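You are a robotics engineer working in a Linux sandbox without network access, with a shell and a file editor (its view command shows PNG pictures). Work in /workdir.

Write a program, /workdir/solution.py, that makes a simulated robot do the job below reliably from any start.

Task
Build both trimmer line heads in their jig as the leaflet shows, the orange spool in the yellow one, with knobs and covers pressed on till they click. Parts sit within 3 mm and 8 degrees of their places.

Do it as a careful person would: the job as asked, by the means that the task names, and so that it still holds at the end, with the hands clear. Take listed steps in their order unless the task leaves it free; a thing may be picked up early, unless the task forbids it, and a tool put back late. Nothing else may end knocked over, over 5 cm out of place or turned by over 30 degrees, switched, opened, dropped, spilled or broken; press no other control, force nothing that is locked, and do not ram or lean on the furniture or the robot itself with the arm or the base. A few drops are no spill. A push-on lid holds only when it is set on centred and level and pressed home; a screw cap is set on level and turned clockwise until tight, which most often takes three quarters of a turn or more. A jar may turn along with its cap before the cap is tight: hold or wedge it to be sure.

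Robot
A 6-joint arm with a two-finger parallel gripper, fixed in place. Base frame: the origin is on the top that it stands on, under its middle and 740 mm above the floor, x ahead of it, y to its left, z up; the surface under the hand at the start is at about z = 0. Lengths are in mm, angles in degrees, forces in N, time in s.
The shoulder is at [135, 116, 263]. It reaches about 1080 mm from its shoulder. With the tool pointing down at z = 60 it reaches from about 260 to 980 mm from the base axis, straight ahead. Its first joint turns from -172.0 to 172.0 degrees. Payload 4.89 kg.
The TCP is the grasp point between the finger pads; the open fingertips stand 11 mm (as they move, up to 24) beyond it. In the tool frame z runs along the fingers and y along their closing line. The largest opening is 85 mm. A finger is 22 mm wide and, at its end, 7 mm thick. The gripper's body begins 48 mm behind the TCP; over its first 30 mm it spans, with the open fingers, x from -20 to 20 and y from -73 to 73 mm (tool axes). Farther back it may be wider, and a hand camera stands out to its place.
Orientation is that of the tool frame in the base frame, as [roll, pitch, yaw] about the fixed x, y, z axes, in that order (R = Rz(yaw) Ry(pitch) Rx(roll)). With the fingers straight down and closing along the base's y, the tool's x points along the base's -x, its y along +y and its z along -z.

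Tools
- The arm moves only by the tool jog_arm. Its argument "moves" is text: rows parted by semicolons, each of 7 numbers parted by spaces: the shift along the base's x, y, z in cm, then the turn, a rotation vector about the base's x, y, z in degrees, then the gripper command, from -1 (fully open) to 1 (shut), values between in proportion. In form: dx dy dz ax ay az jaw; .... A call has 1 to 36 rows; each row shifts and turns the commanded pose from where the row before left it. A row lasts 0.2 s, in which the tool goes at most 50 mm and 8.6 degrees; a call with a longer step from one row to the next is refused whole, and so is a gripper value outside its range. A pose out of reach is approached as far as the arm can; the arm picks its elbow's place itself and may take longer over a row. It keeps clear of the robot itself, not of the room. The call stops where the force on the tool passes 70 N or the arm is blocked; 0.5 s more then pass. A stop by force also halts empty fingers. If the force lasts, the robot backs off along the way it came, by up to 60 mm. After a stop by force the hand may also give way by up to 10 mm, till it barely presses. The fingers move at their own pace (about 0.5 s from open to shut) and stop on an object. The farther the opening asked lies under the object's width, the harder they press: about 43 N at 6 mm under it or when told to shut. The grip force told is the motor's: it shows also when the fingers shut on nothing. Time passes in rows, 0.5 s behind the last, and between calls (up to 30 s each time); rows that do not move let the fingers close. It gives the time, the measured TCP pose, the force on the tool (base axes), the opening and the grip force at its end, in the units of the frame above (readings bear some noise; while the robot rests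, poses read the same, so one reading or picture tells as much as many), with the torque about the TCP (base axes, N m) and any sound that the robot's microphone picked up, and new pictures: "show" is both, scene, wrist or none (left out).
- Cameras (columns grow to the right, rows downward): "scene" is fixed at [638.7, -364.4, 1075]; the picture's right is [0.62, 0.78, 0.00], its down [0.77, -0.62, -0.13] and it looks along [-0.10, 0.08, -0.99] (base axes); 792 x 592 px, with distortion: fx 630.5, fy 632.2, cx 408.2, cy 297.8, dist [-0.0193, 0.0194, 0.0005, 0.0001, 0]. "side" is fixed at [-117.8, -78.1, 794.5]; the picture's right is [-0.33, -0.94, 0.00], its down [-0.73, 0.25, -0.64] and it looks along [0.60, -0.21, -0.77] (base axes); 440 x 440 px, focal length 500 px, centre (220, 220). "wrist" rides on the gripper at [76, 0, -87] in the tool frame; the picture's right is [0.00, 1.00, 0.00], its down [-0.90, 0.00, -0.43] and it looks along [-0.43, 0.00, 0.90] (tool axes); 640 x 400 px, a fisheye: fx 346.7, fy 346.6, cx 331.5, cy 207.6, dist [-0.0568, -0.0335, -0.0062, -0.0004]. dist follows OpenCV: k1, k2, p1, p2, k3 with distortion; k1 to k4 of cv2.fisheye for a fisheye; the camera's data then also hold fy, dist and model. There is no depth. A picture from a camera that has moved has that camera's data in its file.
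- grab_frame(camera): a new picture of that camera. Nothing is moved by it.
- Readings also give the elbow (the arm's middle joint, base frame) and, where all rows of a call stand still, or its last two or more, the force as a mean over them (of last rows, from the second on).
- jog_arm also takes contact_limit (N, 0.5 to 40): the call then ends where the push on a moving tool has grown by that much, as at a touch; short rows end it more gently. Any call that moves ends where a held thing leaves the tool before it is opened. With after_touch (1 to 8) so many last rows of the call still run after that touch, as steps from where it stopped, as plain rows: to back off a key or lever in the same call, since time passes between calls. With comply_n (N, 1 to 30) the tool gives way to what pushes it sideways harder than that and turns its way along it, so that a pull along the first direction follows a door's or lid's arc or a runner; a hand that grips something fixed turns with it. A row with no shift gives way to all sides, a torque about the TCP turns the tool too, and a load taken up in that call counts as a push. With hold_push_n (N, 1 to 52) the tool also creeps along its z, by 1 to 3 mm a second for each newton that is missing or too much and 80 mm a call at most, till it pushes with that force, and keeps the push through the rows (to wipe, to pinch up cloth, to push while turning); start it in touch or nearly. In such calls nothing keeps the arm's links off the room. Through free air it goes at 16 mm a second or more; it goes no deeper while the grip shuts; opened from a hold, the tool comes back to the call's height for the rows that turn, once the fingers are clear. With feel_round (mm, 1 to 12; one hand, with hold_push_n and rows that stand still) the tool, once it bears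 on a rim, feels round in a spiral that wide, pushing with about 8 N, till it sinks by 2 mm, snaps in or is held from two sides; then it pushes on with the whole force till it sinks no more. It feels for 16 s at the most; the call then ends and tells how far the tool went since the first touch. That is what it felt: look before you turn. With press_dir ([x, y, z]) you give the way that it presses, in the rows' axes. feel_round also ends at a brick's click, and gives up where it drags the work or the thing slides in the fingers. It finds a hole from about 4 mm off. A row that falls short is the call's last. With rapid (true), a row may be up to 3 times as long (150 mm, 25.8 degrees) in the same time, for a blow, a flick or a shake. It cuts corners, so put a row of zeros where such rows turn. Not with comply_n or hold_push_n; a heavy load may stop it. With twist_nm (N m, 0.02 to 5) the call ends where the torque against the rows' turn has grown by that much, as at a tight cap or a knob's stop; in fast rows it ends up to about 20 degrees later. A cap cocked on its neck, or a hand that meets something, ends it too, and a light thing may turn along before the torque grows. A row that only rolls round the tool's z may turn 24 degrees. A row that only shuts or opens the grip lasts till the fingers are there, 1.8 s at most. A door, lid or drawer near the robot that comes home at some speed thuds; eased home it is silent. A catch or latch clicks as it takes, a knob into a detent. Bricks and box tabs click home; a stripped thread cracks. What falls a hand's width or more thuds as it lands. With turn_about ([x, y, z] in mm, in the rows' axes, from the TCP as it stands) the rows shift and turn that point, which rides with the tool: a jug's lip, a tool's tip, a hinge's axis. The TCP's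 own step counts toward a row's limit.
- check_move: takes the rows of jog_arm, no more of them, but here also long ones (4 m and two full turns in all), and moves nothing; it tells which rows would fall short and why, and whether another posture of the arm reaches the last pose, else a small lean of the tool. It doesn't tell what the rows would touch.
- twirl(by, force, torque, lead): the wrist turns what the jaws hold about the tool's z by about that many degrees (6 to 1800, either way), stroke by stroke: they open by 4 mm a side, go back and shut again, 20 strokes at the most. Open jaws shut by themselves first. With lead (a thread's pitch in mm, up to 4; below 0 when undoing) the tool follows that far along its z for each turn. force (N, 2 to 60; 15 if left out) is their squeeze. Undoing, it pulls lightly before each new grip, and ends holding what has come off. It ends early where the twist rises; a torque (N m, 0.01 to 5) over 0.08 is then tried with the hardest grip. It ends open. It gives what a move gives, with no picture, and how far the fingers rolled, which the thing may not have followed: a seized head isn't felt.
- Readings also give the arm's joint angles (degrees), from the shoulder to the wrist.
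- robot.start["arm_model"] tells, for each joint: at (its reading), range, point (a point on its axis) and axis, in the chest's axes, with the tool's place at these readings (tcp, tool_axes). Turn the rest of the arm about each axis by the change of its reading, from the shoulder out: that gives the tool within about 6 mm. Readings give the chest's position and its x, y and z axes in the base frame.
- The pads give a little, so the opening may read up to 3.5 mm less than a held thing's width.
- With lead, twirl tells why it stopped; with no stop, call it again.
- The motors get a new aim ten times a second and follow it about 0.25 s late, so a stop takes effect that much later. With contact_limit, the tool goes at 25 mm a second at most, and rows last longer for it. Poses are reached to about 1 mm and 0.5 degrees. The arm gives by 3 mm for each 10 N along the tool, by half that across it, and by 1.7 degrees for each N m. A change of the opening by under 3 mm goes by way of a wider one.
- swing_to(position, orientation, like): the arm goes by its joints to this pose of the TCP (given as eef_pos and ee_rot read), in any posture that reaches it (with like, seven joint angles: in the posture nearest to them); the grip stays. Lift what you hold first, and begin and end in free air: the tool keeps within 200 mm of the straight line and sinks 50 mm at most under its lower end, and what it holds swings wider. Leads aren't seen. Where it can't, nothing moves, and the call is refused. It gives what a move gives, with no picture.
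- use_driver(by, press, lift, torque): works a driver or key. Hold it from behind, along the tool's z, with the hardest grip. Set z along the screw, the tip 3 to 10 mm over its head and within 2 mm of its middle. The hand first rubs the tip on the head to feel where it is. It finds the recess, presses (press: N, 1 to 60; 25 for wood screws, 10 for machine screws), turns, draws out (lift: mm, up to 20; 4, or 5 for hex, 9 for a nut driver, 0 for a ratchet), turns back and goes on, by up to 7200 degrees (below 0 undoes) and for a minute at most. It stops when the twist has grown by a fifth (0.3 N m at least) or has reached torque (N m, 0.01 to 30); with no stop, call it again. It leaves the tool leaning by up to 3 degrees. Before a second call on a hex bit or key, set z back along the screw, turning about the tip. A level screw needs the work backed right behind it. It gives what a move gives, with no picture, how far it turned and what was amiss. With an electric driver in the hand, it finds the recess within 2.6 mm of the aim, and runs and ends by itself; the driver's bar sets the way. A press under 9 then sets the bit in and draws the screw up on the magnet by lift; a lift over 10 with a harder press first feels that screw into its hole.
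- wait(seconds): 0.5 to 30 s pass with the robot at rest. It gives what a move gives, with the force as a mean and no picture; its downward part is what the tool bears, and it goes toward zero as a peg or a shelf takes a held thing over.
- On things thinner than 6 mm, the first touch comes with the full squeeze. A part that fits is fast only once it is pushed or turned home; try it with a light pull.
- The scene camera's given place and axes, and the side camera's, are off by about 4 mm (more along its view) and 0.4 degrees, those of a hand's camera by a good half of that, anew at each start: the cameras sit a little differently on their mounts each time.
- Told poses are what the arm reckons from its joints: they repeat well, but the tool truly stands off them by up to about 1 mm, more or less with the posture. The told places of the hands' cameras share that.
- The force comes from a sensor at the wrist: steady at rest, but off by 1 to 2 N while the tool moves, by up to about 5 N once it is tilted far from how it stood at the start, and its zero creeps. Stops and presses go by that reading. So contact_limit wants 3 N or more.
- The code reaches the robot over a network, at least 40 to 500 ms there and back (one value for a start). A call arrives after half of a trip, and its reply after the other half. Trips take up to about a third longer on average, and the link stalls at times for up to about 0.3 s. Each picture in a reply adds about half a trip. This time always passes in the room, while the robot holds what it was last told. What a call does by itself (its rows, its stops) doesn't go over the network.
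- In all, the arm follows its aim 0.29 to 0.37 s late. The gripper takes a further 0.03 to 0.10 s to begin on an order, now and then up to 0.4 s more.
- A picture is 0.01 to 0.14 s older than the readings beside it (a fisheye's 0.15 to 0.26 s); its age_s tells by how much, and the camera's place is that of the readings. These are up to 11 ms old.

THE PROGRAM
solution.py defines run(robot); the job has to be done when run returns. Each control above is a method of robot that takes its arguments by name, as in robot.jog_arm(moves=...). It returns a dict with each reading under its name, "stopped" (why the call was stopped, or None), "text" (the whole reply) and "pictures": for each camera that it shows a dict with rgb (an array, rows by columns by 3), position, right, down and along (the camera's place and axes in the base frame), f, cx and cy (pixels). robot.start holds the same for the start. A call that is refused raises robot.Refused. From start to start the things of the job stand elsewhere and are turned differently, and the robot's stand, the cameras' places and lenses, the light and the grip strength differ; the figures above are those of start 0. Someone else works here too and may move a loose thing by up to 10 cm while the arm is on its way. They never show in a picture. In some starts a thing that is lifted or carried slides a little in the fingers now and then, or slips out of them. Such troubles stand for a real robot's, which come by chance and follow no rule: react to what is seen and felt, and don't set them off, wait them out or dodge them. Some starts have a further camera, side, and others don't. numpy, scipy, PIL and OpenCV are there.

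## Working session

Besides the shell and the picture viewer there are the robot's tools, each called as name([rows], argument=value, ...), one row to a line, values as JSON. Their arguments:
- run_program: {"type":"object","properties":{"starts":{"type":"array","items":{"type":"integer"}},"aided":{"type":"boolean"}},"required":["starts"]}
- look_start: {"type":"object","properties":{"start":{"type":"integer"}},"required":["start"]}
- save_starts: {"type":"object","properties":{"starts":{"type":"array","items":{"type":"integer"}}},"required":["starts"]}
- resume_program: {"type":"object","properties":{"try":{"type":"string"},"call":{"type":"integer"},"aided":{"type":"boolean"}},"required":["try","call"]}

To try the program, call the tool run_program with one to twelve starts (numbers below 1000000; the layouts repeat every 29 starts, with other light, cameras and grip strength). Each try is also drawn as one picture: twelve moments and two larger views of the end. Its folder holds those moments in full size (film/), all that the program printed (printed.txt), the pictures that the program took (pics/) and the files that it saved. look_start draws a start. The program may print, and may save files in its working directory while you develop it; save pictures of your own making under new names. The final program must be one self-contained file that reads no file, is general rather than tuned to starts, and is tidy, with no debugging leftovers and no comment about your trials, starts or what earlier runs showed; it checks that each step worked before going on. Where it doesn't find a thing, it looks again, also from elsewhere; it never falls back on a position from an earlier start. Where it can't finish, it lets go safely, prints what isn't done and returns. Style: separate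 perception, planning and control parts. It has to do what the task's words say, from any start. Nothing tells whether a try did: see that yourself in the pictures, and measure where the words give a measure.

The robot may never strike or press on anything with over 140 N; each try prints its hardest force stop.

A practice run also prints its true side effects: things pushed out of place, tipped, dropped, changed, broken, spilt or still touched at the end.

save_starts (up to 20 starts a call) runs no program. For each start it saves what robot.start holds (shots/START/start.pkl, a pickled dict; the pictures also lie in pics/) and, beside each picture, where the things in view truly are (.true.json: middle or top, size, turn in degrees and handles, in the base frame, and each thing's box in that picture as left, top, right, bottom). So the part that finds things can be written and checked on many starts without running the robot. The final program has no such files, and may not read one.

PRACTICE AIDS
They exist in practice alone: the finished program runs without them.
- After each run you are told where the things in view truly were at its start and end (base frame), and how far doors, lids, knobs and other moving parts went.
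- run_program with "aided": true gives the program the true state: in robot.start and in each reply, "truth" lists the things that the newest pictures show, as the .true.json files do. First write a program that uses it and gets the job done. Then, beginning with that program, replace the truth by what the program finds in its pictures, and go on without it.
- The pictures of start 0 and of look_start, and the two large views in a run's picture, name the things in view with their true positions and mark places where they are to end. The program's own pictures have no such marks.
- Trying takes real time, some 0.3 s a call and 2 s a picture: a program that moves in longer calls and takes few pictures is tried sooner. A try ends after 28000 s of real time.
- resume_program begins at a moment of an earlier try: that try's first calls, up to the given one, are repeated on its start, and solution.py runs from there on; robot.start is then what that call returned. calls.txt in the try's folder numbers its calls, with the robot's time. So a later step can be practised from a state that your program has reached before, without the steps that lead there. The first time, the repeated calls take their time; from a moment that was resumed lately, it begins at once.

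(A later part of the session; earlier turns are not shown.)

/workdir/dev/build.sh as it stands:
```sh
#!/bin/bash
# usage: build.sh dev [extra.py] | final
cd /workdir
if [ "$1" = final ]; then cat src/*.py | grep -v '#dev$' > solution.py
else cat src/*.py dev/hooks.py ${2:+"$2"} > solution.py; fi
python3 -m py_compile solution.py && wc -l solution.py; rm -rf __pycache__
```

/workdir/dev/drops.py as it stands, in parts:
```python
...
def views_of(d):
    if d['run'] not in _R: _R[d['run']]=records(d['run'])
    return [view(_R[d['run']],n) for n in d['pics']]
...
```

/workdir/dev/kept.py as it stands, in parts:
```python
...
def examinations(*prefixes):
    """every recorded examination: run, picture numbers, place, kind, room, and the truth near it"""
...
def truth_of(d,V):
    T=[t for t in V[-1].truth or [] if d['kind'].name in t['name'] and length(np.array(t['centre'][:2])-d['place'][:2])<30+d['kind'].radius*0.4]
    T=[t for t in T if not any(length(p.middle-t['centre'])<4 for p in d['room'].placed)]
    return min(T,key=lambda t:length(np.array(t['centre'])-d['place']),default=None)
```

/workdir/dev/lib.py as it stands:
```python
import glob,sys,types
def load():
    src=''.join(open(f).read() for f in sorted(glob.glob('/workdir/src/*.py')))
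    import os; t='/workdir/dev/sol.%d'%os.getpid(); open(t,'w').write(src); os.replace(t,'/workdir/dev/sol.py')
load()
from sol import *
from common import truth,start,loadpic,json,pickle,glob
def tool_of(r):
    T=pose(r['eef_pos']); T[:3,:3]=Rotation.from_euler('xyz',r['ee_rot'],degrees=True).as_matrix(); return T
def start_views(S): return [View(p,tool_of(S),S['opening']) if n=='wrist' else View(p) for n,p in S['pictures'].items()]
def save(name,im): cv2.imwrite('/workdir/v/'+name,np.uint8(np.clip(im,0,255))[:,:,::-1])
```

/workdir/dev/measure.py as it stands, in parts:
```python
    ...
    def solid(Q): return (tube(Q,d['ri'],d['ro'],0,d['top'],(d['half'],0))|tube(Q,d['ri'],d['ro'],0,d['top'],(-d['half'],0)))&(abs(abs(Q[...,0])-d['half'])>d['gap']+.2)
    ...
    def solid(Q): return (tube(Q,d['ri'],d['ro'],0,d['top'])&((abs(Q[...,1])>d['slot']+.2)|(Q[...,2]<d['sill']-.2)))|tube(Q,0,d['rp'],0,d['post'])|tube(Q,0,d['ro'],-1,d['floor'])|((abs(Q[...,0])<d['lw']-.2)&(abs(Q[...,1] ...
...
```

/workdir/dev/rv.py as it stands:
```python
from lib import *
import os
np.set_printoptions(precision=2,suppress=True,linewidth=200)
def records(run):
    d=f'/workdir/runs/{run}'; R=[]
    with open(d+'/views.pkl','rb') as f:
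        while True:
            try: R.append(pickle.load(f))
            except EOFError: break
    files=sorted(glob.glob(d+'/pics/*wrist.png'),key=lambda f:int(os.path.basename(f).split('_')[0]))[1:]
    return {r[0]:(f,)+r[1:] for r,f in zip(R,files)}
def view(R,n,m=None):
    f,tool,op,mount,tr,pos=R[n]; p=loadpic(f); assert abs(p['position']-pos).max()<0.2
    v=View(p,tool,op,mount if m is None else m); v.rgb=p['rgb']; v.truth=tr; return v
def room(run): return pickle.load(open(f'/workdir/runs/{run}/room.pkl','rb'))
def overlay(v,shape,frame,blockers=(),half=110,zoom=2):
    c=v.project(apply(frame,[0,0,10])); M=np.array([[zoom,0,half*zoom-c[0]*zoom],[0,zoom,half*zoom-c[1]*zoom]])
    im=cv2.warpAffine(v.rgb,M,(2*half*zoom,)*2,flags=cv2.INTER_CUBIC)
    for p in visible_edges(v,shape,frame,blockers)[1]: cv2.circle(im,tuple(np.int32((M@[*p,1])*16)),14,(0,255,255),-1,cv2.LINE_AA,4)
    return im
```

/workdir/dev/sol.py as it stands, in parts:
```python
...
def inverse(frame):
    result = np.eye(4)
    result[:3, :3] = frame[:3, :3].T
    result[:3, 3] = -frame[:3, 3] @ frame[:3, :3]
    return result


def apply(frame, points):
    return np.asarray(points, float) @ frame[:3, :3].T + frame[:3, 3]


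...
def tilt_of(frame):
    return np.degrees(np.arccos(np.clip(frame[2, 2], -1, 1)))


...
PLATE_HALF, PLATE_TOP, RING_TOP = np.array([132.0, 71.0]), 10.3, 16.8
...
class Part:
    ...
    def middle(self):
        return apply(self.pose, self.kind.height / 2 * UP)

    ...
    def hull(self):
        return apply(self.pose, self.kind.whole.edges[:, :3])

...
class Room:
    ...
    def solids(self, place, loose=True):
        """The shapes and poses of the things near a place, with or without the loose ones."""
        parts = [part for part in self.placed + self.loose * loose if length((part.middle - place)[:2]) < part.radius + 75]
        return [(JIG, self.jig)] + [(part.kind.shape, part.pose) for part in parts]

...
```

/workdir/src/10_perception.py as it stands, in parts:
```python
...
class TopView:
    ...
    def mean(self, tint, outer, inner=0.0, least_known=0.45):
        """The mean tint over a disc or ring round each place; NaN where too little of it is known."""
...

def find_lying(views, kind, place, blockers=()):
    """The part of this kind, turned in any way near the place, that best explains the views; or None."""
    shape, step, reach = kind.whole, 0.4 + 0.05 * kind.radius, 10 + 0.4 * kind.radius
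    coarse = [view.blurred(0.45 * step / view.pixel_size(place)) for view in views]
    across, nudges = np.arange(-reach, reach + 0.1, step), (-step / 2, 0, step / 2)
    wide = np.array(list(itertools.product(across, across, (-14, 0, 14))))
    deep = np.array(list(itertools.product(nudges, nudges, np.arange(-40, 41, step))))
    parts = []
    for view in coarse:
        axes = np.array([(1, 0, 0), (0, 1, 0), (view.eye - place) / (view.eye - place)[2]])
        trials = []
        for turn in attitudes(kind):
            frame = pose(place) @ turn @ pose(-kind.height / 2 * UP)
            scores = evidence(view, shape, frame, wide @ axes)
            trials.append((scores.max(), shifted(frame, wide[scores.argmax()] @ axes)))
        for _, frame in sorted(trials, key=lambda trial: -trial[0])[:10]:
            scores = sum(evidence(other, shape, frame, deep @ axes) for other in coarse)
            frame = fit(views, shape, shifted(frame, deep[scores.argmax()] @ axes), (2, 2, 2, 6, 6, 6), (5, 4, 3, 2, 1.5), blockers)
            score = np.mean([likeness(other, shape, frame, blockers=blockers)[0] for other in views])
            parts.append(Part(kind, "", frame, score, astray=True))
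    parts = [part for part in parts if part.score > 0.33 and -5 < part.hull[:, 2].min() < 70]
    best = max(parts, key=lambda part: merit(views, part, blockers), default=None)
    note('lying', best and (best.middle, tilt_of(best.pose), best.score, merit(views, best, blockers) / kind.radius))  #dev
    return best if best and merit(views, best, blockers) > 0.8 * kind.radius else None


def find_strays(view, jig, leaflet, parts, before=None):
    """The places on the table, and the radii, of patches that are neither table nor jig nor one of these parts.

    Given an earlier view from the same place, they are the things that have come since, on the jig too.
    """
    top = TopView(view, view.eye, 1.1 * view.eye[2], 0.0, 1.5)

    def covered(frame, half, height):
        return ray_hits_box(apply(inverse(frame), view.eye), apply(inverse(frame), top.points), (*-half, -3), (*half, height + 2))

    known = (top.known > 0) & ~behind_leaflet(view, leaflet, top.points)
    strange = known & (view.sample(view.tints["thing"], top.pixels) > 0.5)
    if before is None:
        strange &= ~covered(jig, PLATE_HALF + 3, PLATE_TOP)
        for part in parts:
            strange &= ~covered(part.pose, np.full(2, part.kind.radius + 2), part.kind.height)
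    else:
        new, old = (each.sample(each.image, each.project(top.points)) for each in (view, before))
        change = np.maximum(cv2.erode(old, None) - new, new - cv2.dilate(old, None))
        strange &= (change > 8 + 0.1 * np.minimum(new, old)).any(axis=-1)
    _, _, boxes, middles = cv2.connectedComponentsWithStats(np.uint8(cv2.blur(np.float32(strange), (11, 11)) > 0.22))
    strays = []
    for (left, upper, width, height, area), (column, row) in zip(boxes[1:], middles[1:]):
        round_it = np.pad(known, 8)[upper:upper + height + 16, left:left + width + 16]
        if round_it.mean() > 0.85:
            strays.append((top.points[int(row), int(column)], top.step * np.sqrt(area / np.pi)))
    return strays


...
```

```bash
cd /workdir && cat src/30* src/35*
```

```text
# ======================================================================================
# Control
# ======================================================================================

class Arm:
    """Sends paths to the robot, and keeps its newest readings."""

    ROWS_PER_CALL = 36

    def __init__(self, robot):
        self.robot = robot
        self.reading = robot.start
        self.jaw = 1 - 2 * min(self.opening, FULL_OPENING) / FULL_OPENING
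        self.mount = inverse(self.tool) @ told_camera(self.reading["pictures"]["wrist"])
        self.sounds = []
        self.load = None        # the held part, posed in the tool frame
        self.load_width = 0.0

    @property
    def tool(self):
        result = pose(self.reading["eef_pos"])
        result[:3, :3] = Rotation.from_euler("xyz", self.reading["ee_rot"], degrees=True).as_matrix()
        return result

    @property
    def opening(self):
        return self.reading["opening"]

    @property
    def has_lost_load(self):
        return self.load is not None and self.opening < self.load_width - 3.0

    def _rows(self, start, poses):
        steps = ([*(goal[:3, 3] - last[:3, 3]) / 10, *turn_between(last, goal), self.jaw]
                 for last, goal in zip([start, *poses], poses))
        return "; ".join(" ".join(f"{value:.4f}" for value in step) for step in steps)

    def follow(self, poses, **options):
        """Runs one row to each pose. Returns why the arm stopped early, or None."""
        poses = [self.tool, *poses]
        for first in range(1, len(poses), self.ROWS_PER_CALL):
            rows = self._rows(poses[first - 1], poses[first:first + self.ROWS_PER_CALL])
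            try:
                self.reading = self.robot.jog_arm(moves=rows, **options)
            except self.robot.Refused as refusal:
                raise Trouble(f"the robot refused a move: {refusal}") from refusal
            self.sounds += re.findall("[a-z]+", str(self.reading.get("heard") or ""))
            trace(self, poses[-1], options)  #dev
            if self.has_lost_load:
                raise Trouble(f"the {self.load} has slipped out")
            if self.reading["stopped"]:
                return self.reading["stopped"]
        return None

    def can_follow(self, poses):
        poses = [self.tool, *poses]
        poses = poses[::int(np.ceil(len(poses) / (self.ROWS_PER_CALL - 1)))] + poses[-1:]
        return "fall short" not in self.robot.check_move(moves=self._rows(poses[0], poses[1:]))["text"]

    def travel(self, poses):
        """Follows a path through free air."""
        stopped = self.follow(poses)
        if not stopped and length(self.tool[:3, 3] - poses[-1][:3, 3]) > 2.0:
            stopped = self.follow(straight(self.tool, poses[-1], 20))
        if stopped:
            raise Trouble(f"the arm stopped on its way: {stopped}")

    def go(self, room, goal, opening=None):
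        """Travels round what is in the room; the opening changes only once the fingers are above it all."""
        if opening is None:
            opening = self.opening
        elif abs(opening - self.opening) > 2:
            too_low = room.travel_height() - lowest_point(self.tool, min(opening, self.opening))
            if too_low > 1:
                self.rise(too_low)
            self.jaw = 1 - 2 * opening / FULL_OPENING
        self.travel(plan_route(room, self.tool, goal, (self.opening, opening), self.load))

    def can_go(self, room, goal, opening, further):
        """Whether there is a way to the goal, and on from there to a further pose."""
        try:
            return self.can_follow(plan_route(room, self.tool, goal, (opening,), self.load) + [further])
        except Trouble:
            return False

    def rise(self, by):
        self.travel(straight(self.tool, shifted(self.tool, by * UP), 12))

    def sink(self, by, limit):
        """Goes straight down until the push has grown by the limit. Returns why it stopped early, or None."""
        return self.follow(straight(self.tool, shifted(self.tool, -by * UP), 3), contact_limit=limit)

    def settle(self, goal, tolerance, point=(0, 0, 0)):
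        """Brings a point of the tool frame exactly over its nearby goal.

        Very small steps do not move the arm, so each try goes by way of a short swerve.
        """
        for attempt in range(9):
            miss = length((apply(self.tool, point) - apply(goal, point))[:2])
            turn = turn_between(self.tool, goal)
            slack = 1 + attempt / 10
            note('settle', attempt, (apply(self.tool, point) - apply(goal, point)), turn)  #dev
            if miss < tolerance * slack and length(turn) < 0.45 * slack and abs(self.tool[2, 3] - goal[2, 3]) < 0.9:
                return
            self.travel(straight(self.tool, shifted(goal, (1.8, 1.8, 2.5)), 12) + [goal, goal])

    def push(self, force, **options):
        """Bears down along the tool with that force for a second."""
        self.follow([self.tool] * 5, hold_push_n=force, **options)

    def jiggle(self, force):
        """Bears down with that force while the hand goes round a tiny circle and rocks about the upright."""
        start = self.tool
        turned = shifted(start, -start[:3, 3])
        circle = [pose(start[:3, 3] + 1.5 * heading(angle), np.sin(np.radians(2 * angle + 45)) * UP) @ turned
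                  for angle in range(0, 405, 45)]
        self.follow([start, start, *circle, start, start], hold_push_n=force)

    def set_opening(self, opening):
        self.jaw = float(np.clip(1 - 2 * opening / FULL_OPENING, -1, 1))
        self.follow([self.tool])

    def let_go(self):
        self.load = None
        self.set_opening(self.load_width + 8)

    def look(self):
        """A picture of the hand camera, taken at rest."""
        self.follow([self.tool], show="wrist")
        return View(self.reading["pictures"]["wrist"], self.tool, self.opening, self.mount)

    def overview(self, camera="scene"):
        return View(self.robot.grab_frame(camera=camera)["pictures"][camera])


# ======================================================================================
# The job
# ======================================================================================

def lookalikes(kind):
    return [other for other in KINDS.values() if abs(other.radius - kind.radius) < 4]


class Scout:
    """Takes the hand camera about, and keeps track of where the parts are."""

    def __init__(self, arm):
        self.arm = arm
        self.room = self.find_furniture()
        views = self.get_bearings()
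        self.search = Search(self.room)
        self.overlook = None        # a view of the jig as it was before the present step
        self.dropped = set()        # kinds of which a part may lie in any way
        self.hunt = []              # the looks that are still to be taken for a part that got lost
        self.strays = []            # places where something unknown lies
        self.examined = []
        for view in views:
            if view.tool[2, 3] > 100:
                self.take_stock(view)

    def look_from(self, tool, opening=FULL_OPENING):
        self.arm.go(self.room, tool, opening)
        return self.arm.look()

    def look_at(self, point, slant, near=None, opening=FULL_OPENING):
        return self.look_from(plan_view(self.room, point, self.arm.tool if near is None else near, opening, slant), opening)

    def look_at_jig(self):
        self.overlook = self.look_from(plan_overlook(self.room, self.arm.tool))

    def find_furniture(self):
        """Finds the jig and the leaflet, looking from other places if need be."""
        arm = self.arm
        views = [View(picture, arm.tool if name == "wrist" else None, arm.opening)
                 for name, picture in arm.reading["pictures"].items()]
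        for bearing in (-35, 0, -70, 35, None):
            jig = find_jig(views[-3:])
            leaflet = None if jig is None else find_leaflet(views, jig)
            if leaflet is not None:
                return Room(jig, leaflet)
            if bearing is not None:
                arm.rise(max(1.0, 420 - arm.tool[2, 3]))
                arm.travel(traverse(arm.tool, hand_pose(SHOULDER + 430 * heading(bearing) + 160 * UP, bearing + 180), 1))
                views += [arm.look(), arm.overview()]
        raise Impasse("the jig and its leaflet were not found")

    def get_bearings(self):
        """Measures the jig, the leaflet and the hand camera's mount from views all round the jig, and returns these."""
        arm, room = self.arm, self.room
        tools = [hand_pose(apply(room.jig, (0, 0, 170) - 30 * heading(yaw)), yaw_of(room.jig) + yaw) for yaw in range(0, 360, 45)]
        tools = np.array(tools)[room.clearance(tools, FULL_OPENING) > CLEARANCE]
        for tool in tools[np.argsort(travel_cost(arm.tool, tools))]:
            views = [self.look_from(tool)]
            jig = find_jig(views)
            if jig is not None:
                break
        else:
            raise Impasse("the hand camera did not find the jig")
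        room.jig = jig
        tools = sorted((tool for tool in calibration_poses(jig) if room.clearance([tool], FULL_OPENING)[0] > CLEARANCE), key=unwrapped_yaw)
        if unwrapped_yaw(arm.tool) > np.mean([unwrapped_yaw(tool) for tool in tools]):
            tools.reverse()
        views += [self.look_from(tool) for tool in tools]
        room.jig, arm.mount = calibrate(views, jig, arm.mount)
        room.leaflet = find_leaflet(views, room.jig, room.leaflet)
        note('jig', room.jig[:3, 3], yaw_of(room.jig), 'mount', arm.mount[:3, 3], 'leaflet', (inverse(room.jig) @ room.leaflet)[:3, 3], yaw_of(room.leaflet))  #dev
        _pickle.dump((room.jig, room.leaflet, arm.mount), open('room.pkl', 'wb'))  #dev
        return views

    # ---- Parts that stand on the table

    def take_stock(self, view):
        """Lists the standing parts that the view shows, unless they were seen better before."""
        room = self.room
        for part in find_parts(view, room.jig, room.leaflet, view.eye, 1.2 * view.eye[2]):
            if part.kind not in self.dropped and all(part.grain < 1.2 * old.grain for old in self.rivals(part)):
                self.enter(part)
        self.search.note(view)

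    def rivals(self, part):
        return [old for old in self.room.loose if length((old.middle - part.middle)[:2]) < 0.8 * max(old.radius, part.radius) + 4]

    def enter(self, part):
        """Lists a loose part in the stead of those that were seen at its place."""
        rivals = self.rivals(part)
        part.setbacks = max([0] + [old.setbacks for old in rivals])
        self.room.loose = [old for old in self.room.loose if old not in rivals] + [part]
        note('  stock', part, part.middle, part.astray, part.score, part.grain, truth_near(self.arm, part.pose))  #dev

    def forget(self, part, view):
        """The part is not where it was thought to be."""
        self.room.loose.remove(part)
        self.search.suspect(part.middle)
        self.examined.clear()
        self.take_stock(view)

    def confirm(self, part, grasp):
        """Looks at a standing part from above, or aslant if it glares. Returns the part as seen, and the view."""
        for slant in (0.0, 0.42):
            view = self.look_at(part.pose[:3, 3], slant * heading(yaw_of(grasp.tool) + 90), grasp.tool, grasp.opening)
            found = identify(view, lookalikes(part.kind), part.middle, 12)
            note('above', found, found and (found.pose[:3, 3], yaw_of(found.pose), found.score), truth_near(self.arm, part.pose))  #dev
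            if found and (found.kind, found.colour) == (part.kind, part.colour):
                self.take_stock(view)
                self.enter(found)
                return found, view
            if table_test(view)(part.pose[None, :3, 3], part.kind.radius)[0]:
                break
        self.forget(part, view)
        raise Trouble(f"the {part} is not where it was seen")

    # ---- Parts that are unknown or lost

    def miss(self, kind, *places):
        """A part of this kind has fallen or toppled near these places."""
        self.dropped.update(lookalikes(kind))
        for place in places:
            self.search.suspect(place)
        self.hunt, self.strays, self.examined = ["jig"] + 8 * ["table"], [], []

    def note_strays(self, view, kind, before=None):
        """Lists the unknown things in view that have about the size of this kind."""
        room = self.room
        for place, radius in find_strays(view, room.jig, room.leaflet, room.loose + room.placed, before):
            on_jig = (abs(apply(inverse(room.jig), place)[:2]) < PLATE_HALF + 15).all()
            place = place + (view.eye - place) * (kind.height / 2 + (12 + 0.25 * kind.radius if on_jig else 3)) / view.eye[2]
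            known = any(length((part.middle - place)[:2]) < 0.6 * part.radius for part in room.loose)
            tired = sum(length(old - place) < 15 for old in self.examined) > 1
            note('  stray', place, radius, known, tired)  #dev
            if 0.4 * kind.radius < radius < 1.6 * kind.radius + 12 and room.fixed_distance(place) > 0 and not known and not tired:
                self.strays.append(place)

    def examine(self, place, kind, colour):
        """Looks at a place from three sides, and lists what is there: the wanted part, or any that stands."""
        yaw = yaw_of(self.arm.tool)
        views = [self.look_at(place, 0.42 * heading(yaw + side)) for side in (90, 0, -90)]
        self.examined.append(place)
        blockers = self.room.solids(place, loose=False)
        keep('examine', views, place, kind.name, self.room)  #dev
        lying = find_lying(views, kind, place, blockers)
        standing = [identify(view, KINDS.values(), view.eye + (place - view.eye) * (view.eye[2] - 12) / (view.eye - place)[2], 14) for view in views]
        standing = max(filter(None, standing), key=lambda part: merit(views, part, blockers), default=None)
        note('standing', standing, standing and merit(views, standing, blockers) / kind.radius)  #dev
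        if standing and lying and merit(views, lying, blockers) > merit(views, standing, blockers):
            if standing.kind is not kind or lying.tilt > 5 or abs(lying.middle[2] - standing.middle[2]) > 3:
                standing = None
        if lying:
            lying.colour = colour
        part = standing or lying
        note('FOUND', part, part and (part.astray, part.middle.round(1), round(part.tilt)), truth_near(self.arm, pose(place), 30))  #dev
        if part:
            self.enter(part)
            if (part.kind, part.colour) == (kind, colour):
                self.hunt, self.strays = [], []

    def locate(self, kind, colour, goal):
        """A loose part of that kind and colour; the jig and the table are searched until one is known."""
        room = self.room
        for _ in range(45):
            parts = [part for part in room.loose if (part.kind, part.colour) == (kind, colour) and part.setbacks < 4]
            if parts and not self.hunt:
                return min(parts, key=lambda part: apart(part.pose, goal) - 600 * part.score + 500 * part.setbacks - 2000 * part.astray)
            if self.strays:
                self.examine(self.strays.pop(0), kind, colour)
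            elif self.hunt and self.hunt.pop(0) == "jig":
                self.note_strays(self.look_from(self.overlook.tool), kind, self.overlook)
            else:
                view = self.look_from(self.search.next_viewpoint(self.arm.tool))
                self.take_stock(view)
                self.note_strays(view, kind)
        raise Impasse(f"no {kind.name} was found that the hand can take")
```

```bash
cd /workdir && cat src/40* && cat dev/hooks.py dev/inject.py dev/inject2.py && cat dev/summ.py dev/kept.py
```

```text
@dataclass(eq=False)
class Step:
    """One part of the leaflet's sequence, and where it goes in its housing's frame."""
    kind: Kind
    colour: str
    head: str           # the colour of the head that it belongs to
    x: float
    seat: float         # height of its foot when home
    mouth: float        # height at which its foot first can meet something
    play: float         # how closely it has to be centred
    clicks: bool = False

    def __str__(self):
        return f"{self.colour} {self.kind.name}".strip() + f" of the {self.head} head"


def leaflet_steps():
    heads, spools = ("yellow", "red"), ("orange", "green")
    return ([Step(KINDS["housing"], head, head, 0, 0.0, RING_TOP - PLATE_TOP, 0.25) for head in heads]
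            + [Step(KINDS["eyelet"], "", head, x, SILL, RIM, 0.3) for head in heads for x in (SLOT_X, -SLOT_X)]
            + [Step(KINDS["spring"], "", head, 0, CUP_FLOOR, POST, 0.45) for head in heads]
            + [Step(KINDS["spool"], colour, head, 0, 7.7, POST, 0.4) for head, colour in zip(heads, spools)]
            + [Step(KINDS["knob"], "", head, 0, 33.4, 47.7, 0.35, clicks=True) for head in heads]
            + [Step(KINDS["cover"], head, head, 0, 29.5, 57.7, 0.4, clicks=True) for head in heads])


class Builder:
    """Carries out the steps, checking each by sight and touch."""

    def __init__(self, arm):
        self.arm = arm
        self.scout = Scout(arm)
        self.room = self.scout.room
        self.heads = {colour: self.room.jig @ upright(x, 0, PLATE_TOP) for colour, x in (("yellow", RING_X), ("red", -RING_X))}
        self.grasp = None           # how the held part was taken
        self.first_sight = None     # its pose in the hand, as the camera saw it then
        self.failed = []            # the tool poses of grasps that did not work

    # ---- Taking a part

    def choose_grasp(self, part):
        arm = self.arm
        fresh = (grasp for grasp in plan_grasps(self.room, part, arm.tool) if not any(grasp.is_like(tool) for tool in self.failed))
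        unreachable = []
        for grasp in fresh:
            if not any(grasp.is_like(tool) for tool in unreachable):
                if arm.can_go(self.room, grasp.hover(part), grasp.opening, grasp.tool):
                    note('grasp', part, 'direct' if grasp.direct else (grasp.tool[:3, 3], round(yaw_of(grasp.tool)), round(np.degrees(np.arcsin(grasp.tool[2, 0]))), grasp.release_lean, grasp.rights_it, round(grasp.opening, 1), round(grasp.most - 3, 1)))  #dev
                    return grasp
                unreachable.append(grasp.tool)
        part.setbacks += 1
        self.failed.clear()
        if part.astray:
            self.room.loose.remove(part)
            self.scout.miss(part.kind, part.middle)
        raise Trouble(f"the {part} is out of the hand's reach")

    def approach(self, part):
        """Brings the fingers over the part; one that stands is measured on the way. Returns it and its grasp."""
        grasp = self.choose_grasp(part)
        if part.astray:
            self.arm.go(self.room, grasp.hover(part), grasp.opening)
            return part, grasp
        part, above = self.scout.confirm(part, grasp)
        grasp = self.choose_grasp(part)
        near = self.scout.look_from(grasp.hover(part), grasp.opening)
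        note('near', scan(near, part.kind.shape, [part.pose], 2.0)[1], truth_near(self.arm, part.pose))  #dev
        if scan(near, part.kind.shape, [part.pose], 2.0)[1] < 0.4:
            self.scout.forget(part, near)
            raise Trouble(f"the {part} has moved")
        measured = fit([above, near], part.kind.shape, part.pose, ON_TABLE_TWO_VIEWS, widths=(4, 3, 2, 1.5, 1.5))
        grasp.tool, part.pose = measured @ inverse(part.pose) @ grasp.tool, measured
        note('two', part.pose[:3, 3], yaw_of(part.pose))  #dev
        return part, grasp

    def take(self, part):
        """Grips the part and lifts it."""
        arm = self.arm
        part, grasp = self.approach(part)
        arm.settle(grasp.hover(part), 0.6)
        blocked = arm.sink(arm.tool[2, 3] - grasp.tool[2, 3], 5)
        if not blocked:
            arm.set_opening(0)
        self.room.loose.remove(part)
        if blocked or not grasp.least < arm.opening < grasp.most:
            arm.set_opening(grasp.opening)
            arm.rise(40)
            self.failed.append(grasp.tool)
            self.scout.miss(part.kind, part.middle)
            raise Trouble(f"the fingers did not get hold of the {part}")
        self.grasp, arm.load_width = grasp, arm.opening
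        arm.load = Part(part.kind, part.colour, inverse(arm.tool) @ part.pose)
        if grasp.direct:
            self.measure_load()
        arm.rise(12)

    def measure_load(self):
        """Finds how a part that was taken from straight above sits between the fingers."""
        load = self.arm.load
        load.pose[1, 3] = 0.0
        view = self.arm.look()
        self.first_sight, _ = held_pose(view, load)
        note('held', load.pose[:3, 3], '->', self.first_sight[:3, 3], yaw_of(self.first_sight))  #dev
        if load.kind.name in ("eyelet", "spring"):      # little of them shows between the fingers
            load.pose[0, 3] += np.clip(self.first_sight[0, 3] - load.pose[0, 3], -0.6, 0.6) / 2
        else:
            load.pose = self.first_sight
        if load.kind.name == "eyelet":                  # the pads square it up
            load.pose = load.pose @ pose(turn=(0, 0, wrap(yaw_of(load.pose), 90)))
        self.report_load(view)  #dev

    def report_load(self, view):  #dev
        load = self.arm.load; frame = view.tool @ load.pose  #dev
        note('load', load, yaw_of(load.pose), 'expected at', apply(frame, (0, 0, load.kind.height / 2)), truth_near(self.arm, frame, 8, load.kind.name))  #dev
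  #dev
    def has_slid(self, view):
        """Whether the held part no longer sits in the hand as it did when it was gripped."""
        self.report_load(view)  #dev
        found, score = held_pose(view, self.arm.load)
        slide, turn = length(found[:3, 3] - self.first_sight[:3, 3]), length(turn_between(self.first_sight, found))
        note('flat', found[:3, 3] - self.first_sight[:3, 3], turn, score)  #dev
        return slide > 1.0 or turn > 1.0 or score < 0.3

    def set_down(self):
        """Puts the held part on a free place of the table, upright if the grasp allows it."""
        arm, room, load = self.arm, self.room, self.arm.load
        tools = plan_set_down(room, load, self.grasp.release_lean, arm.tool, arm.opening, table_test(arm.overview()))
        tool = next((tool for tool in tools if arm.can_go(room, shifted(tool, 15 * UP), arm.opening, tool)), None)
        if tool is None:
            raise Trouble(f"there is no free place for the {load}")
        arm.go(room, shifted(tool, 15 * UP))
        arm.sink(min(27, lowest_point(arm.tool, arm.opening) - 1.2), 4)
        place, yaw = apply(arm.tool, load.middle), yaw_of(arm.tool @ load.pose)
        arm.let_go()
        arm.rise(load.kind.height)
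        note('SETDOWN', place, truth_near(arm, pose(place), 40, load.kind.name))  #dev
        if self.grasp.rights_it:
            room.loose.append(Part(load.kind, load.colour, upright(*place[:2], yaw=yaw), 1.0, 0.5))
        else:
            self.scout.miss(load.kind, place)

    # ---- Putting a part in

    def seat_pose(self, step):
        return self.heads[step.head] @ upright(step.x, 0, step.seat)

    def tool_over(self, step, height, near):
        """The tool pose, turned about like near, that holds the part upright over its seat at that height."""
        seat, load = shifted(self.seat_pose(step), (height - step.seat) * UP), self.arm.load
        turn = yaw_of(near @ load.pose) - yaw_of(seat)
        turn -= wrap(turn, 180) if step.kind.keyed else 0
        return seat @ pose(turn=(0, 0, turn)) @ inverse(load.pose)

    def check_seat(self, step, view):
        """Measures where the ring or the housing is that the held part goes into."""
        blockers = [(step.kind.shape, view.tool @ self.arm.load.pose)]
        blockers += [(part.kind.shape, part.pose) for part in self.room.placed if part.kind.name != "housing"]
        head = self.heads[step.head]
        shape, frame = (RING, shifted(head, -PLATE_TOP * UP)) if step.kind.name == "housing" else (HOUSING, head)
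        found = fit([view], shape, frame, (0.4, 0.4, 0.01, 0.01, 0.01, 0.5), blockers=blockers)
        note('target', found[:3, 3] - frame[:3, 3], yaw_of(inverse(frame) @ found), likeness(view, shape, found, blockers=blockers, tinted=False)[0])  #dev
        if likeness(view, shape, found, blockers=blockers, tinted=False)[0] > 0.3:
            self.heads[step.head] = found @ inverse(frame) @ head

    def is_home(self, step, pushed):
        """Whether the held part has got home: by the click, by the depth, and by sight where that may deceive."""
        arm, seat, shape = self.arm, self.seat_pose(step), step.kind.shape
        frame = arm.tool @ arm.load.pose
        note('INSERT', step, 'short', frame[2, 3] - seat[2, 3], 'off', frame[:2, 3] - seat[:2, 3], arm.sounds, truth_near(arm, seat, 8, step.kind.name))  #dev
        if step.clicks:
            return "snap" in arm.sounds
        if step.kind.name == "housing":             # it may wedge askew
            frame = fit([arm.look()], shape, frame, ANY_WAY, widths=(6, 4, 3, 2, 1.5, 1.5))
            note('   seen', frame[2, 3] - seat[2, 3], tilt_of(frame))  #dev
            return frame[2, 3] - seat[2, 3] < 0.6 and tilt_of(frame) < 1.0
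        if pushed:                                  # it may have slid up in the fingers
            frame = fit([arm.look()], shape, frame, (0.03, 0.03, 4, 0.01, 0.01, 0.01), widths=(6, 4, 3, 2, 1.5))
            note('   seen', frame[2, 3] - seat[2, 3])  #dev
        return frame[2, 3] - seat[2, 3] < 1.2

    def lower(self, step, feel):
        """Lowers the held part into its seat, by feel if need be. Returns whether it got home."""
        def height():
            return (arm.tool @ arm.load.pose)[2, 3] - self.heads[step.head][2, 3]

        arm = self.arm
        arm.sounds.clear()
        arm.sink(height() - step.seat + 2, 7)
        for pushes in range(3):
            if self.is_home(step, pushes > 0):
                return True
            if step.clicks and pushes != 1:
                arm.push(11)
            elif feel and pushes == 0 and height() > step.mouth - 2.5:
                arm.push(9, feel_round=2.5)
            else:
                arm.jiggle(7)
        return self.is_home(step, True)

    def put_in(self, step, wary):
        """Carries the held part to its seat, lets go of it there and returns its pose.

        If wary, a part that has slid in the fingers is not put in.
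        """
        arm, room, kind = self.arm, self.room, step.kind
        seat = self.seat_pose(step)
        yaws = np.array([0, 180]) + (yaw_of(arm.tool) - yaw_of(arm.tool @ arm.load.pose)) * kind.keyed
        tools = np.array([self.tool_over(step, step.mouth + 10, hand_pose(seat[:3, 3], yaw_of(seat) + yaw)) for yaw in yaws])
        arm.go(room, tools[np.argmin(travel_cost(arm.tool, tools) + 100 * ~arm_posture(tools)[0])])
        for attempt in range(3):
            view = arm.look()
            if self.has_slid(view) and wary:
                raise Trouble(f"the {arm.load} does not sit in the fingers as it did")
            self.check_seat(step, view)
            arm.settle(self.tool_over(step, step.mouth + 3, arm.tool), step.play, arm.load.pose[:3, 3])
            if self.lower(step, feel=attempt > 0):
                break
            arm.travel(straight(arm.tool, self.tool_over(step, step.mouth + 8, arm.tool), 8))
        else:
            raise Trouble("it does not go into its seat")
        seat = self.seat_pose(step)
        turn = wrap(yaw_of(arm.tool @ arm.load.pose) - yaw_of(seat), 180) * kind.keyed
        arm.let_go()
        arm.rise(kind.height - kind.grip_height + 6)
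        view, blockers = arm.look(), [(other.kind.shape, other.pose) for other in room.placed]
        found = fit([view], kind.shape, seat @ pose(turn=(0, 0, turn)), blockers=blockers)
        note('PLACED', step, (inverse(seat) @ found)[:3, 3], yaw_of(inverse(seat) @ found), likeness(view, kind.shape, found, blockers=blockers, tinted=False), arm.sounds, truth_near(arm, seat, 8, kind.name))  #dev
        if not step.clicks and (apart(found, seat) > 2.5 or likeness(view, kind.shape, found, blockers=blockers, tinted=False)[0] < 0.33):
            self.scout.miss(kind, seat[:3, 3])
            raise Trouble("it is not to be seen in its seat")
        return found

    def has_fallen_home(self, step, part):
        """Whether a part that was lost lies in its seat just as if it had been put there."""
        miss = part.middle - apply(self.seat_pose(step), step.kind.height / 2 * UP)
        height, tilt = (0.8, 1.2) if step.kind.name == "housing" else (2.0, 6.0)
        return not step.clicks and length(miss[:2]) < 2.0 and miss[2] < height and part.tilt < tilt

    # ---- A whole step

    def try_step(self, step, wary):
        """One try at getting a part into its seat. Returns its pose there, or None if it first has to be set down."""
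        if self.arm.load:
            self.set_down()
        if self.scout.overlook is None:
            self.scout.look_at_jig()
            note('overlook', [round(likeness(self.scout.overlook, p.kind.shape, p.pose, blockers=[(o.kind.shape, o.pose) for o in self.room.placed if o is not p], tinted=False)[0].item(), 2) for p in self.room.placed])  #dev
        part = self.scout.locate(step.kind, step.colour, self.seat_pose(step))
        if self.has_fallen_home(step, part):
            note('HOME already')  #dev
            self.room.loose.remove(part)
            return self.seat_pose(step)
        self.take(part)
        return self.put_in(step, wary) if self.grasp.direct else None

    def carry_out(self, step):
        arm = self.arm
        for attempt in range(16):
            note('=====', step)  #dev
            try:
                frame = self.try_step(step, wary=attempt % 3 != 2)
            except Trouble as trouble:
                note('TROUBLE', trouble)  #dev
                print(f"Trying again with the {step}: {trouble}.")
                if arm.has_lost_load:
                    self.scout.miss(step.kind, *np.linspace(self.grasp.tool[:3, 3], arm.tool[:3, 3], 4))
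                    arm.let_go()
                continue
            if frame is not None:
                self.room.placed.append(Part(step.kind, step.colour, frame))
                self.heads[step.head] = frame if step.kind.name == "housing" else self.heads[step.head]
                self.scout.overlook, self.scout.strays = None, []
                return
        raise Impasse(f"the {step} took too many tries")

    def withdraw(self):
        """Puts down what is still held, and takes the hand clear."""
        arm = self.arm
        with contextlib.suppress(Trouble):
            if arm.load:
                self.set_down()
        with contextlib.suppress(Trouble):
            if arm.load:                    # there was no free place, so it stays where it is
                arm.sink(lowest_point(arm.tool, arm.opening) - 1.2, 4)
                arm.let_go()
        with contextlib.suppress(Trouble):
            self.scout.look_at_jig()


def run(robot):
    steps, builder = leaflet_steps(), None
    try:
        builder = Builder(Arm(robot))
        while steps:
            builder.carry_out(steps[0])
            steps.pop(0)
    except (Trouble, Impasse) as trouble:
        print(f"Stopped: {trouble}.")
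    if builder:
        builder.withdraw()
    print(f"Not done: {'; '.join(map(str, steps))}." if steps else "Both heads are built.")
import time as _time, pickle as _pickle
_F = open('log.txt', 'w')
np.set_printoptions(precision=2, suppress=True, linewidth=200)
_N = [0, 0]
def note(*a): print(*[('%.2f' % x if isinstance(x, float) else x) for x in a], file=_F, flush=True)
_SKIP = ('text','pictures','truth','clock','eef_pos','ee_rot','force','mean force','ft_torque','opening','grasp_force','joint angles','elbow','chest position','chest axes','stopped')
def trace(arm, goal, options):
    r = arm.reading; _N[0] += 1
    extra = {k: str(v)[:150] for k, v in r.items() if k not in _SKIP and v is not None and 'joints allow' not in k and 'stopped in' not in k}
    if r.get('pictures'):
        _N[1] += 1; extra['pic'] = _N[1]
        with open('views.pkl', 'ab') as f: _pickle.dump((_N[1], arm.tool, arm.opening, arm.mount, r.get('truth'), r['pictures']['wrist']['position']), f)
    note('   >', r['clock'], r['eef_pos'], r['ee_rot'], 'F', r.get('mean force', r['force']), 'o', r['opening'], r['grasp_force'],
         {k: v for k, v in options.items() if k != 'show'} or '', (r['stopped'] or '')[:110], extra or '')
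def truth_near(arm, frame, within=30, name=''):
    return [(t['name'], t['centre'], t['yaw'], t['tilt'], t['foot_top_z']) for t in arm.reading.get('truth') or []
            if np.hypot(*(np.array(t['centre'][:2]) - frame[:2, 3])) < within and name in t['name']]
def keep(tag, views, *rest):
    with open('kept.pkl', 'ab') as f: _pickle.dump((tag, _N[1], len(views), [(r.jig, r.leaflet, [[(p.kind.name, p.colour, p.pose, p.astray) for p in ps] for ps in (r.loose, r.placed)]) if isinstance(r, Room) else r for r in rest]), f)

# practice only: lets go of the load somewhere on its way
_follow = Arm.follow
_INJ = dict(rng=None, count=0, load=None, left=None)
def _inject(self, poses, **options):
    I = _INJ
    if I['rng'] is None: I['rng'] = np.random.default_rng(int(abs(self.robot.start['eef_pos'][0]) * 10) + _SEED)
    rng = I['rng']
    if self.load is not None and self.load is not I['load']:
        I['load'] = self.load
        I['left'] = None
        if I['count'] < _MOST and rng.random() < _CHANCE.get(self.load.kind.name, 0.2):
            I['left'] = int(rng.integers(1, 8)) if rng.random() < 0.45 else int(rng.integers(8, 26))
    if self.load is not None and I['left'] is not None and not options and len(poses) > 1 and self.load.pose is not None:
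        if I['left'] < min(len(poses), 30):
            k = max(I['left'], 1); I['left'] = None; I['count'] += 1
            route = list(poses[:32]) + [poses[:32][-1]] * 4
            rows = self._rows(self.tool, route).split('; ')
            jaw = 1 - 2 * (self.opening + 7) / 85
            rows = [' '.join(r.split()[:6] + ['%.3f' % jaw]) if k - 1 <= i < k + 3 else r for i, r in enumerate(rows)]
            self.reading = self.robot.jog_arm(moves='; '.join(rows))
            trace(self, route[-1], {})
            note('TRUTH injected', self.load, 'at', route[k][:3, 3].round(), 'row', k, len(poses))
            return _follow(self, [self.tool] * 2)
        I['left'] -= len(poses)
    return _follow(self, poses, **options)
Arm.follow = _inject
_SEED, _MOST = 0, 5
_CHANCE = dict(housing=0.3, eyelet=0.25, spring=0.35, spool=0.35, knob=0.35, cover=0.35)

# practice only: lets go of the load near the rim of a head
_put_in = Builder.put_in
_INJ = dict(rng=None, count=0, last=None)
def _inject(self, step, wary):
    I, arm = _INJ, self.arm
    if I['rng'] is None: I['rng'] = np.random.default_rng(int(abs(arm.robot.start['eef_pos'][0]) * 10) + _SEED)
    rng = I['rng']
    if I['count'] < _MOST and I['last'] is not step and rng.random() < _CHANCE[step.kind.name]:
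        I['count'] += 1; I['last'] = step
        tool = self.tool_over(step, max(step.mouth + 10, self.room.travel_height() - PLATE_TOP), arm.tool)
        at = self.heads[step.head][:3, 3] + rng.uniform(12, 45 + 0.6 * step.kind.radius) * heading(rng.uniform(0, 360))
        tool[:2, 3] = at[:2]
        arm.go(self.room, tool)
        load, arm.load = arm.load, None
        arm.set_opening(arm.opening + 7); arm.follow([arm.tool] * 3)
        note('TRUTH injected', load, 'at', at.round())
        arm.load = load
        arm.set_opening(0)
    return _put_in(self, step, wary)
Builder.put_in = _inject
_SEED, _MOST = 0, 5
_CHANCE = dict(housing=0.15, eyelet=0.2, spring=0.45, spool=0.5, knob=0.5, cover=0.35)
import re,sys,glob,numpy as np
# one short report per run: troubles, repeated insertions, odd placings
for f in sorted(sum([glob.glob(f'/workdir/runs/{a}*/log.txt') for a in sys.argv[1:]],[])):
    L=open(f).read().split('\n'); step=''; n=0; out=[]; clock=0; pic=0; placed=0
    for l in L:
        if l.startswith('   >'):
            clock=l.split()[1]; m=re.search(r"'pic': (\d+)",l); pic=m.group(1) if m else pic
            m=re.search(r"'heard': '(.*?)'",l)
            if m and m.group(1)!='snap': out.append(f'  {clock} heard {m.group(1)}')
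        if l.startswith('====='): step=l[6:].replace(' of the','').replace(' head',''); n=0
        if l.startswith('INSERT'): n+=1
        if l.startswith(('TROUBLE','TRUTH','FOUND')): out.append(f'  {clock} p{pic} {step}: {l[:230]}')
        if l.startswith('PLACED'):
            placed+=1; m=re.match(r'PLACED .*? \[(.*?)\] (\S+) \[(.*?)\] (\[.*?\]) (.*)',l); off=np.array(m.group(1).split(),float); sc=float(m.group(3)); T=eval(m.group(5))
            if n>1 or np.hypot(*off[:2])>1.2 or sc<0.35 or any(2<t[3]<178 for t in T): out.append(f'  {clock} p{pic} {step}: {n} checks, off {off[:2]} score {sc} {[t[1:4] for t in T]}')
    print(f.split('/')[-2],'placed',placed,'t',clock); 
    if out: print('\n'.join(out[:40]))
from drops import *
def examinations(*prefixes):
    """every recorded examination: run, picture numbers, place, kind, room, and the truth near it"""
    out=[]
    for f in sorted(sum([glob.glob(f'/workdir/runs/{p}*/kept.pkl') for p in prefixes],[])):
        run=f.split('/')[-2]
        with open(f,'rb') as h:
            while True:
                try: tag,n,k,(place,kind,rm)=pickle.load(h)
                except EOFError: break
                R=Room(rm[0],rm[1]); R.loose,R.placed=[[Part(KINDS[a],b,c,astray=d) for a,b,c,d in ps] for ps in rm[2]]
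                out.append(dict(run=run,pics=list(range(n-k+1,n+1)),place=place,kind=KINDS[kind],room=R))
    return out
def truth_of(d,V):
    T=[t for t in V[-1].truth or [] if d['kind'].name in t['name'] and length(np.array(t['centre'][:2])-d['place'][:2])<30+d['kind'].radius*0.4]
    T=[t for t in T if not any(length(p.middle-t['centre'])<4 for p in d['room'].placed)]
    return min(T,key=lambda t:length(np.array(t['centre'])-d['place']),default=None)
```

```bash
cd /workdir && dev/build.sh final && cp -r src src_019 && python3 - <<'EOF'
import re
def sub(path, old, new):
    s=open(path).read(); assert s.count(old)==1, (path, old, s.count(old)); open(path,'w').write(s.replace(old,new))
P='src/10_perception.py'
sub(P,'''    if before is None:
        strange &= ~covered(jig, PLATE_HALF + 3, PLATE_TOP)
        for part in parts:
            strange &= ~covered(part.pose, np.full(2, part.kind.radius + 2), part.kind.height)
    else:
''','''    for part in parts:
        strange &= ~covered(part.pose, np.full(2, part.kind.radius + 2), part.kind.height)
    if before is None:
        strange &= ~covered(jig, PLATE_HALF + 3, PLATE_TOP)
    else:
''')
sub(P,'''def find_lying(views, kind, place, blockers=()):
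    """The part of this kind, turned in any way near the place, that best explains the views; or None."""
''','''def is_sunk_in(part, solids):
    """Whether a good deal of the part would lie inside these shapes."""
    return sum(shape.solid(apply(inverse(frame), part.hull)).mean() for shape, frame in solids) > 0.15


def find_lying(views, kind, place, blockers=(), solids=()):
    """The part of this kind, turned in any way near the place and outside the solids, that best explains the views."""
''')
sub(P,'''    parts = [part for part in parts if part.score > 0.33 and -5 < part.hull[:, 2].min() < 70]
''','''    parts = [part for part in parts if part.score > 0.29 and -5 < part.hull[:, 2].min() < 70 and not is_sunk_in(part, solids)]
''')
S='src/35_scout.py'
sub(S,'''        for place, radius in find_strays(view, room.jig, room.leaflet, room.loose + room.placed, before):
''','''        strays = find_strays(view, room.jig, room.leaflet, room.loose + room.placed * (before is None), before)
        for place, radius in sorted(strays, key=lambda stray: abs(stray[1] - kind.radius - 6)):
''')
sub(S,'''find_lying(views, kind, place, blockers)''','''find_lying(views, kind, place, blockers, self.room.solids(place))''')
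EOF
cat dev/drops.py | head -60; ls dev; cat dev/t20.py
```

```text
1805 solution.py
from rv import *
import re
def drops(prefix='015'):
    out=[]
    for f in sorted(glob.glob(f'/workdir/runs/{prefix}*/log.txt')):
        run=f.split('/')[-2]; L=open(f).read().split('\n'); cur=None
        for l in L:
            m=re.match(r"DROP (.*?) of the .* pic (\d+) (\{.*\}) jig",l)
            if m: cur=dict(run=run,name=m.group(1),pics=[int(m.group(2))],t=eval(m.group(3))); out.append(cur)
            elif l.startswith('====='): cur=None
            elif cur and "'pic'" in l: cur['pics'].append(int(re.search(r"'pic': (\d+)",l).group(1)))
    return out
_R={}
def views_of(d):
    if d['run'] not in _R: _R[d['run']]=records(d['run'])
    return [view(_R[d['run']],n) for n in d['pics']]
def crop(v,c,half_mm,size=200):
    p=v.project(np.array(c,float)); z=size/2/(half_mm/v.pixel_size(np.array(c,float)))
    M=np.array([[z,0,size/2-p[0]*z],[0,z,size/2-p[1]*z]])
    return cv2.warpAffine(v.rgb,M,(size,size),flags=cv2.INTER_CUBIC),M
if __name__=='__main__':
    D=[d for d in drops() if any(k in d['name'] for k in sys.argv[1].split(',')) and (d['t']['tilt']>1 or d['t']['foot_top_z'][0]>2)]
    rows=[]
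    for d in D:
        ims=[crop(v,d['t']['centre'],float(sys.argv[2]),170)[0] for v in views_of(d)]
        ims+=[ims[0]*0]*(4-len(ims)); cv2.putText(ims[0],'%s:%d t%d'%(d['run'][9:],d['pics'][0],d['t']['tilt']),(2,14),0,0.5,(255,255,255),1); rows.append(np.hstack(ims))
    if len(rows)%2: rows.append(rows[0]*0)
    save('a.png',np.vstack([np.hstack(rows[i:i+2]) for i in range(0,len(rows),2)]))
a.pkl
a.txt
b.pkl
b.txt
build.sh
cal29.pkl
cam.py
col.py
common.py
drops.py
exp1.py
exp2.py
exp3.py
exp4.py
exp5.py
hooks.py
inject.py
inject2.py
jigs.pkl
kept.py
lib.py
m2.py
measure.py
rv.py
slides.py
sol.py
summ.py
t1.py
t10.py
t11.py
t12.py
t13.py
t14.py
t15.py
t16.py
t17.py
t18.py
t19.py
t2.py
t20.py
t3.py
t4.py
t5.py
t6.py
t7.py
t8.py
t9.py
from kept import *
import sol
sol.note=lambda *a: None
def helix(pitch,hand,phase,w):
    t=np.arange(0,14.2/pitch*360,11.0); a=np.radians(hand*t+phase); z=0.9+t/360*pitch
    P=np.stack([9.2*np.cos(a),9.2*np.sin(a),z],1); T=unit(np.gradient(P,axis=0))
    return np.vstack([np.hstack([P+dz*UP,T]) for dz in w])
ims=[]
for d in examinations('018','019'):
    if d['kind'].name!='spring': continue
    V=views_of(d); t=truth_of(d,V)
    if not t or t['tilt']!=90: continue
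    c=np.array(t['centre'],float); ims+= [crop(v,c,16,213)[0] for v in V[:2]]
    p=find_lying(V,d['kind'],c,d['room'].solids(c,False)); ax=unit(p.pose[:3,2]*[1,1,0]); y0=np.degrees(np.arctan2(ax[1],ax[0]))
    sh=np.array(list(itertools.product(*[np.arange(-1.5,1.6,0.5)]*2,(-1,0,1))))
    res=[]
    for pitch,hand in itertools.product((2.8,3.15,3.55,4.0),(1,-1)):
        best=max((np.mean([likeness(v,Shape(helix(pitch,hand,ph,(-0.85,0.85)),SPRING.solid),upright(*c,yaw=y0+dy)@pose(turn=(0,90,0))@pose(-8*UP),sh) for v in V],axis=0).max(),dy) for ph in (0,120,240) for dy in (-14,-7,0,7,14))
        res.append('%.2f%s:%.2f(%d)'%(pitch,'+-'[hand<0],*best))
    print(d['run'][9:],d['pics'][0],'old %.2f'%p.score,*res,flush=True)
ims=ims[:12]+[ims[0]*0]*(12-len(ims[:12]))
save('a.png',np.vstack([np.hstack(ims[:6]),np.hstack(ims[6:])]))
```

```bash
cd /workdir && dev/build.sh dev && cd dev && cat sol.py rv.py | head -60 && cat > t21.py <<'EOF'
from kept import *
import sol, multiprocessing
sol.note=lambda *a: None
def one(d):
    V=views_of(d); t=truth_of(d,V); R=d['room']
    p=find_lying(V,d['kind'],d['place'],R.solids(d['place'],False),R.solids(d['place']))
    s=f"{d['run']} {d['pics'][0]} {d['kind'].name} truth {t and (t['centre'],t['tilt'],t['foot_top_z'])}"
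    if p: s+=f" found {p.middle.round(1)} tilt {tilt_of(p.pose):.0f} low {p.hull[:,2].min():.1f} score {p.score:.2f}"+(f" err {(p.middle-t['centre']).round(1)}" if t else " FALSE")
    return s
D=[d for d in examinations(*sys.argv[2:]) if d['kind'].name in sys.argv[1]]
with multiprocessing.Pool(2) as P:
    for s in P.imap(one,D): print(s,flush=True)
EOF
time python3 t21.py spring,eyelet 018 019
```

```text
1863 solution.py
"""Builds two trimmer line heads in their jig, in the order of the leaflet.

The file has five parts: geometry, perception (pictures to poses), planning (poses to
clear grasps and paths), control (paths to robot calls) and the job itself.
Lengths are in mm, angles in degrees, forces in N; a pose is a 4 x 4 matrix.
"""
import contextlib
import copy
import functools
import itertools
import re
from dataclasses import dataclass, field

import cv2
import numpy as np
from scipy.spatial.transform import Rotation


class Trouble(Exception):
    """A try did not work out; the text tells what was seen or felt."""


class Impasse(Exception):
    """The job cannot go on."""


# ======================================================================================
# Geometry
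# ======================================================================================

UP = np.array([0.0, 0.0, 1.0])


def pose(xyz=(0, 0, 0), turn=(0, 0, 0)):
    """The pose with that origin and that rotation vector."""
    result = np.eye(4)
    result[:3, :3] = Rotation.from_rotvec(np.asarray(turn, float), degrees=True).as_matrix()
    result[:3, 3] = xyz
    return result


def upright(x, y, z=0.0, yaw=0.0):
    return pose((x, y, z), (0, 0, yaw))


def inverse(frame):
    result = np.eye(4)
    result[:3, :3] = frame[:3, :3].T
    result[:3, 3] = -frame[:3, 3] @ frame[:3, :3]
    return result


def apply(frame, points):
    return np.asarray(points, float) @ frame[:3, :3].T + frame[:3, 3]


def shifted(frame, by):
    result = frame.copy()
    result[:3, 3] += by
    return resultTraceback (most recent call last):
  File "/workdir/dev/t21.py", line 12, in <module>
    for s in P.imap(one,D): print(s,flush=True)
             ~~~~~~^^^^^^^
    raise value
    put(task)
    ~~~^^^^^^
    self._send_bytes(_ForkingPickler.dumps(obj))
                     ~~~~~~~~~~~~~~~~~~~~~^^^^^
    cls(buf, protocol).dump(obj)
    ~~~~~~~~~~~~~~~~~~~~~~~^^^^^
_pickle.PicklingError: Can't pickle <function <lambda> at 0x7f83ef864a40>: attribute lookup <lambda> on sol failed

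real	0m0.396s
user	0m0.525s
sys	0m0.042s
```

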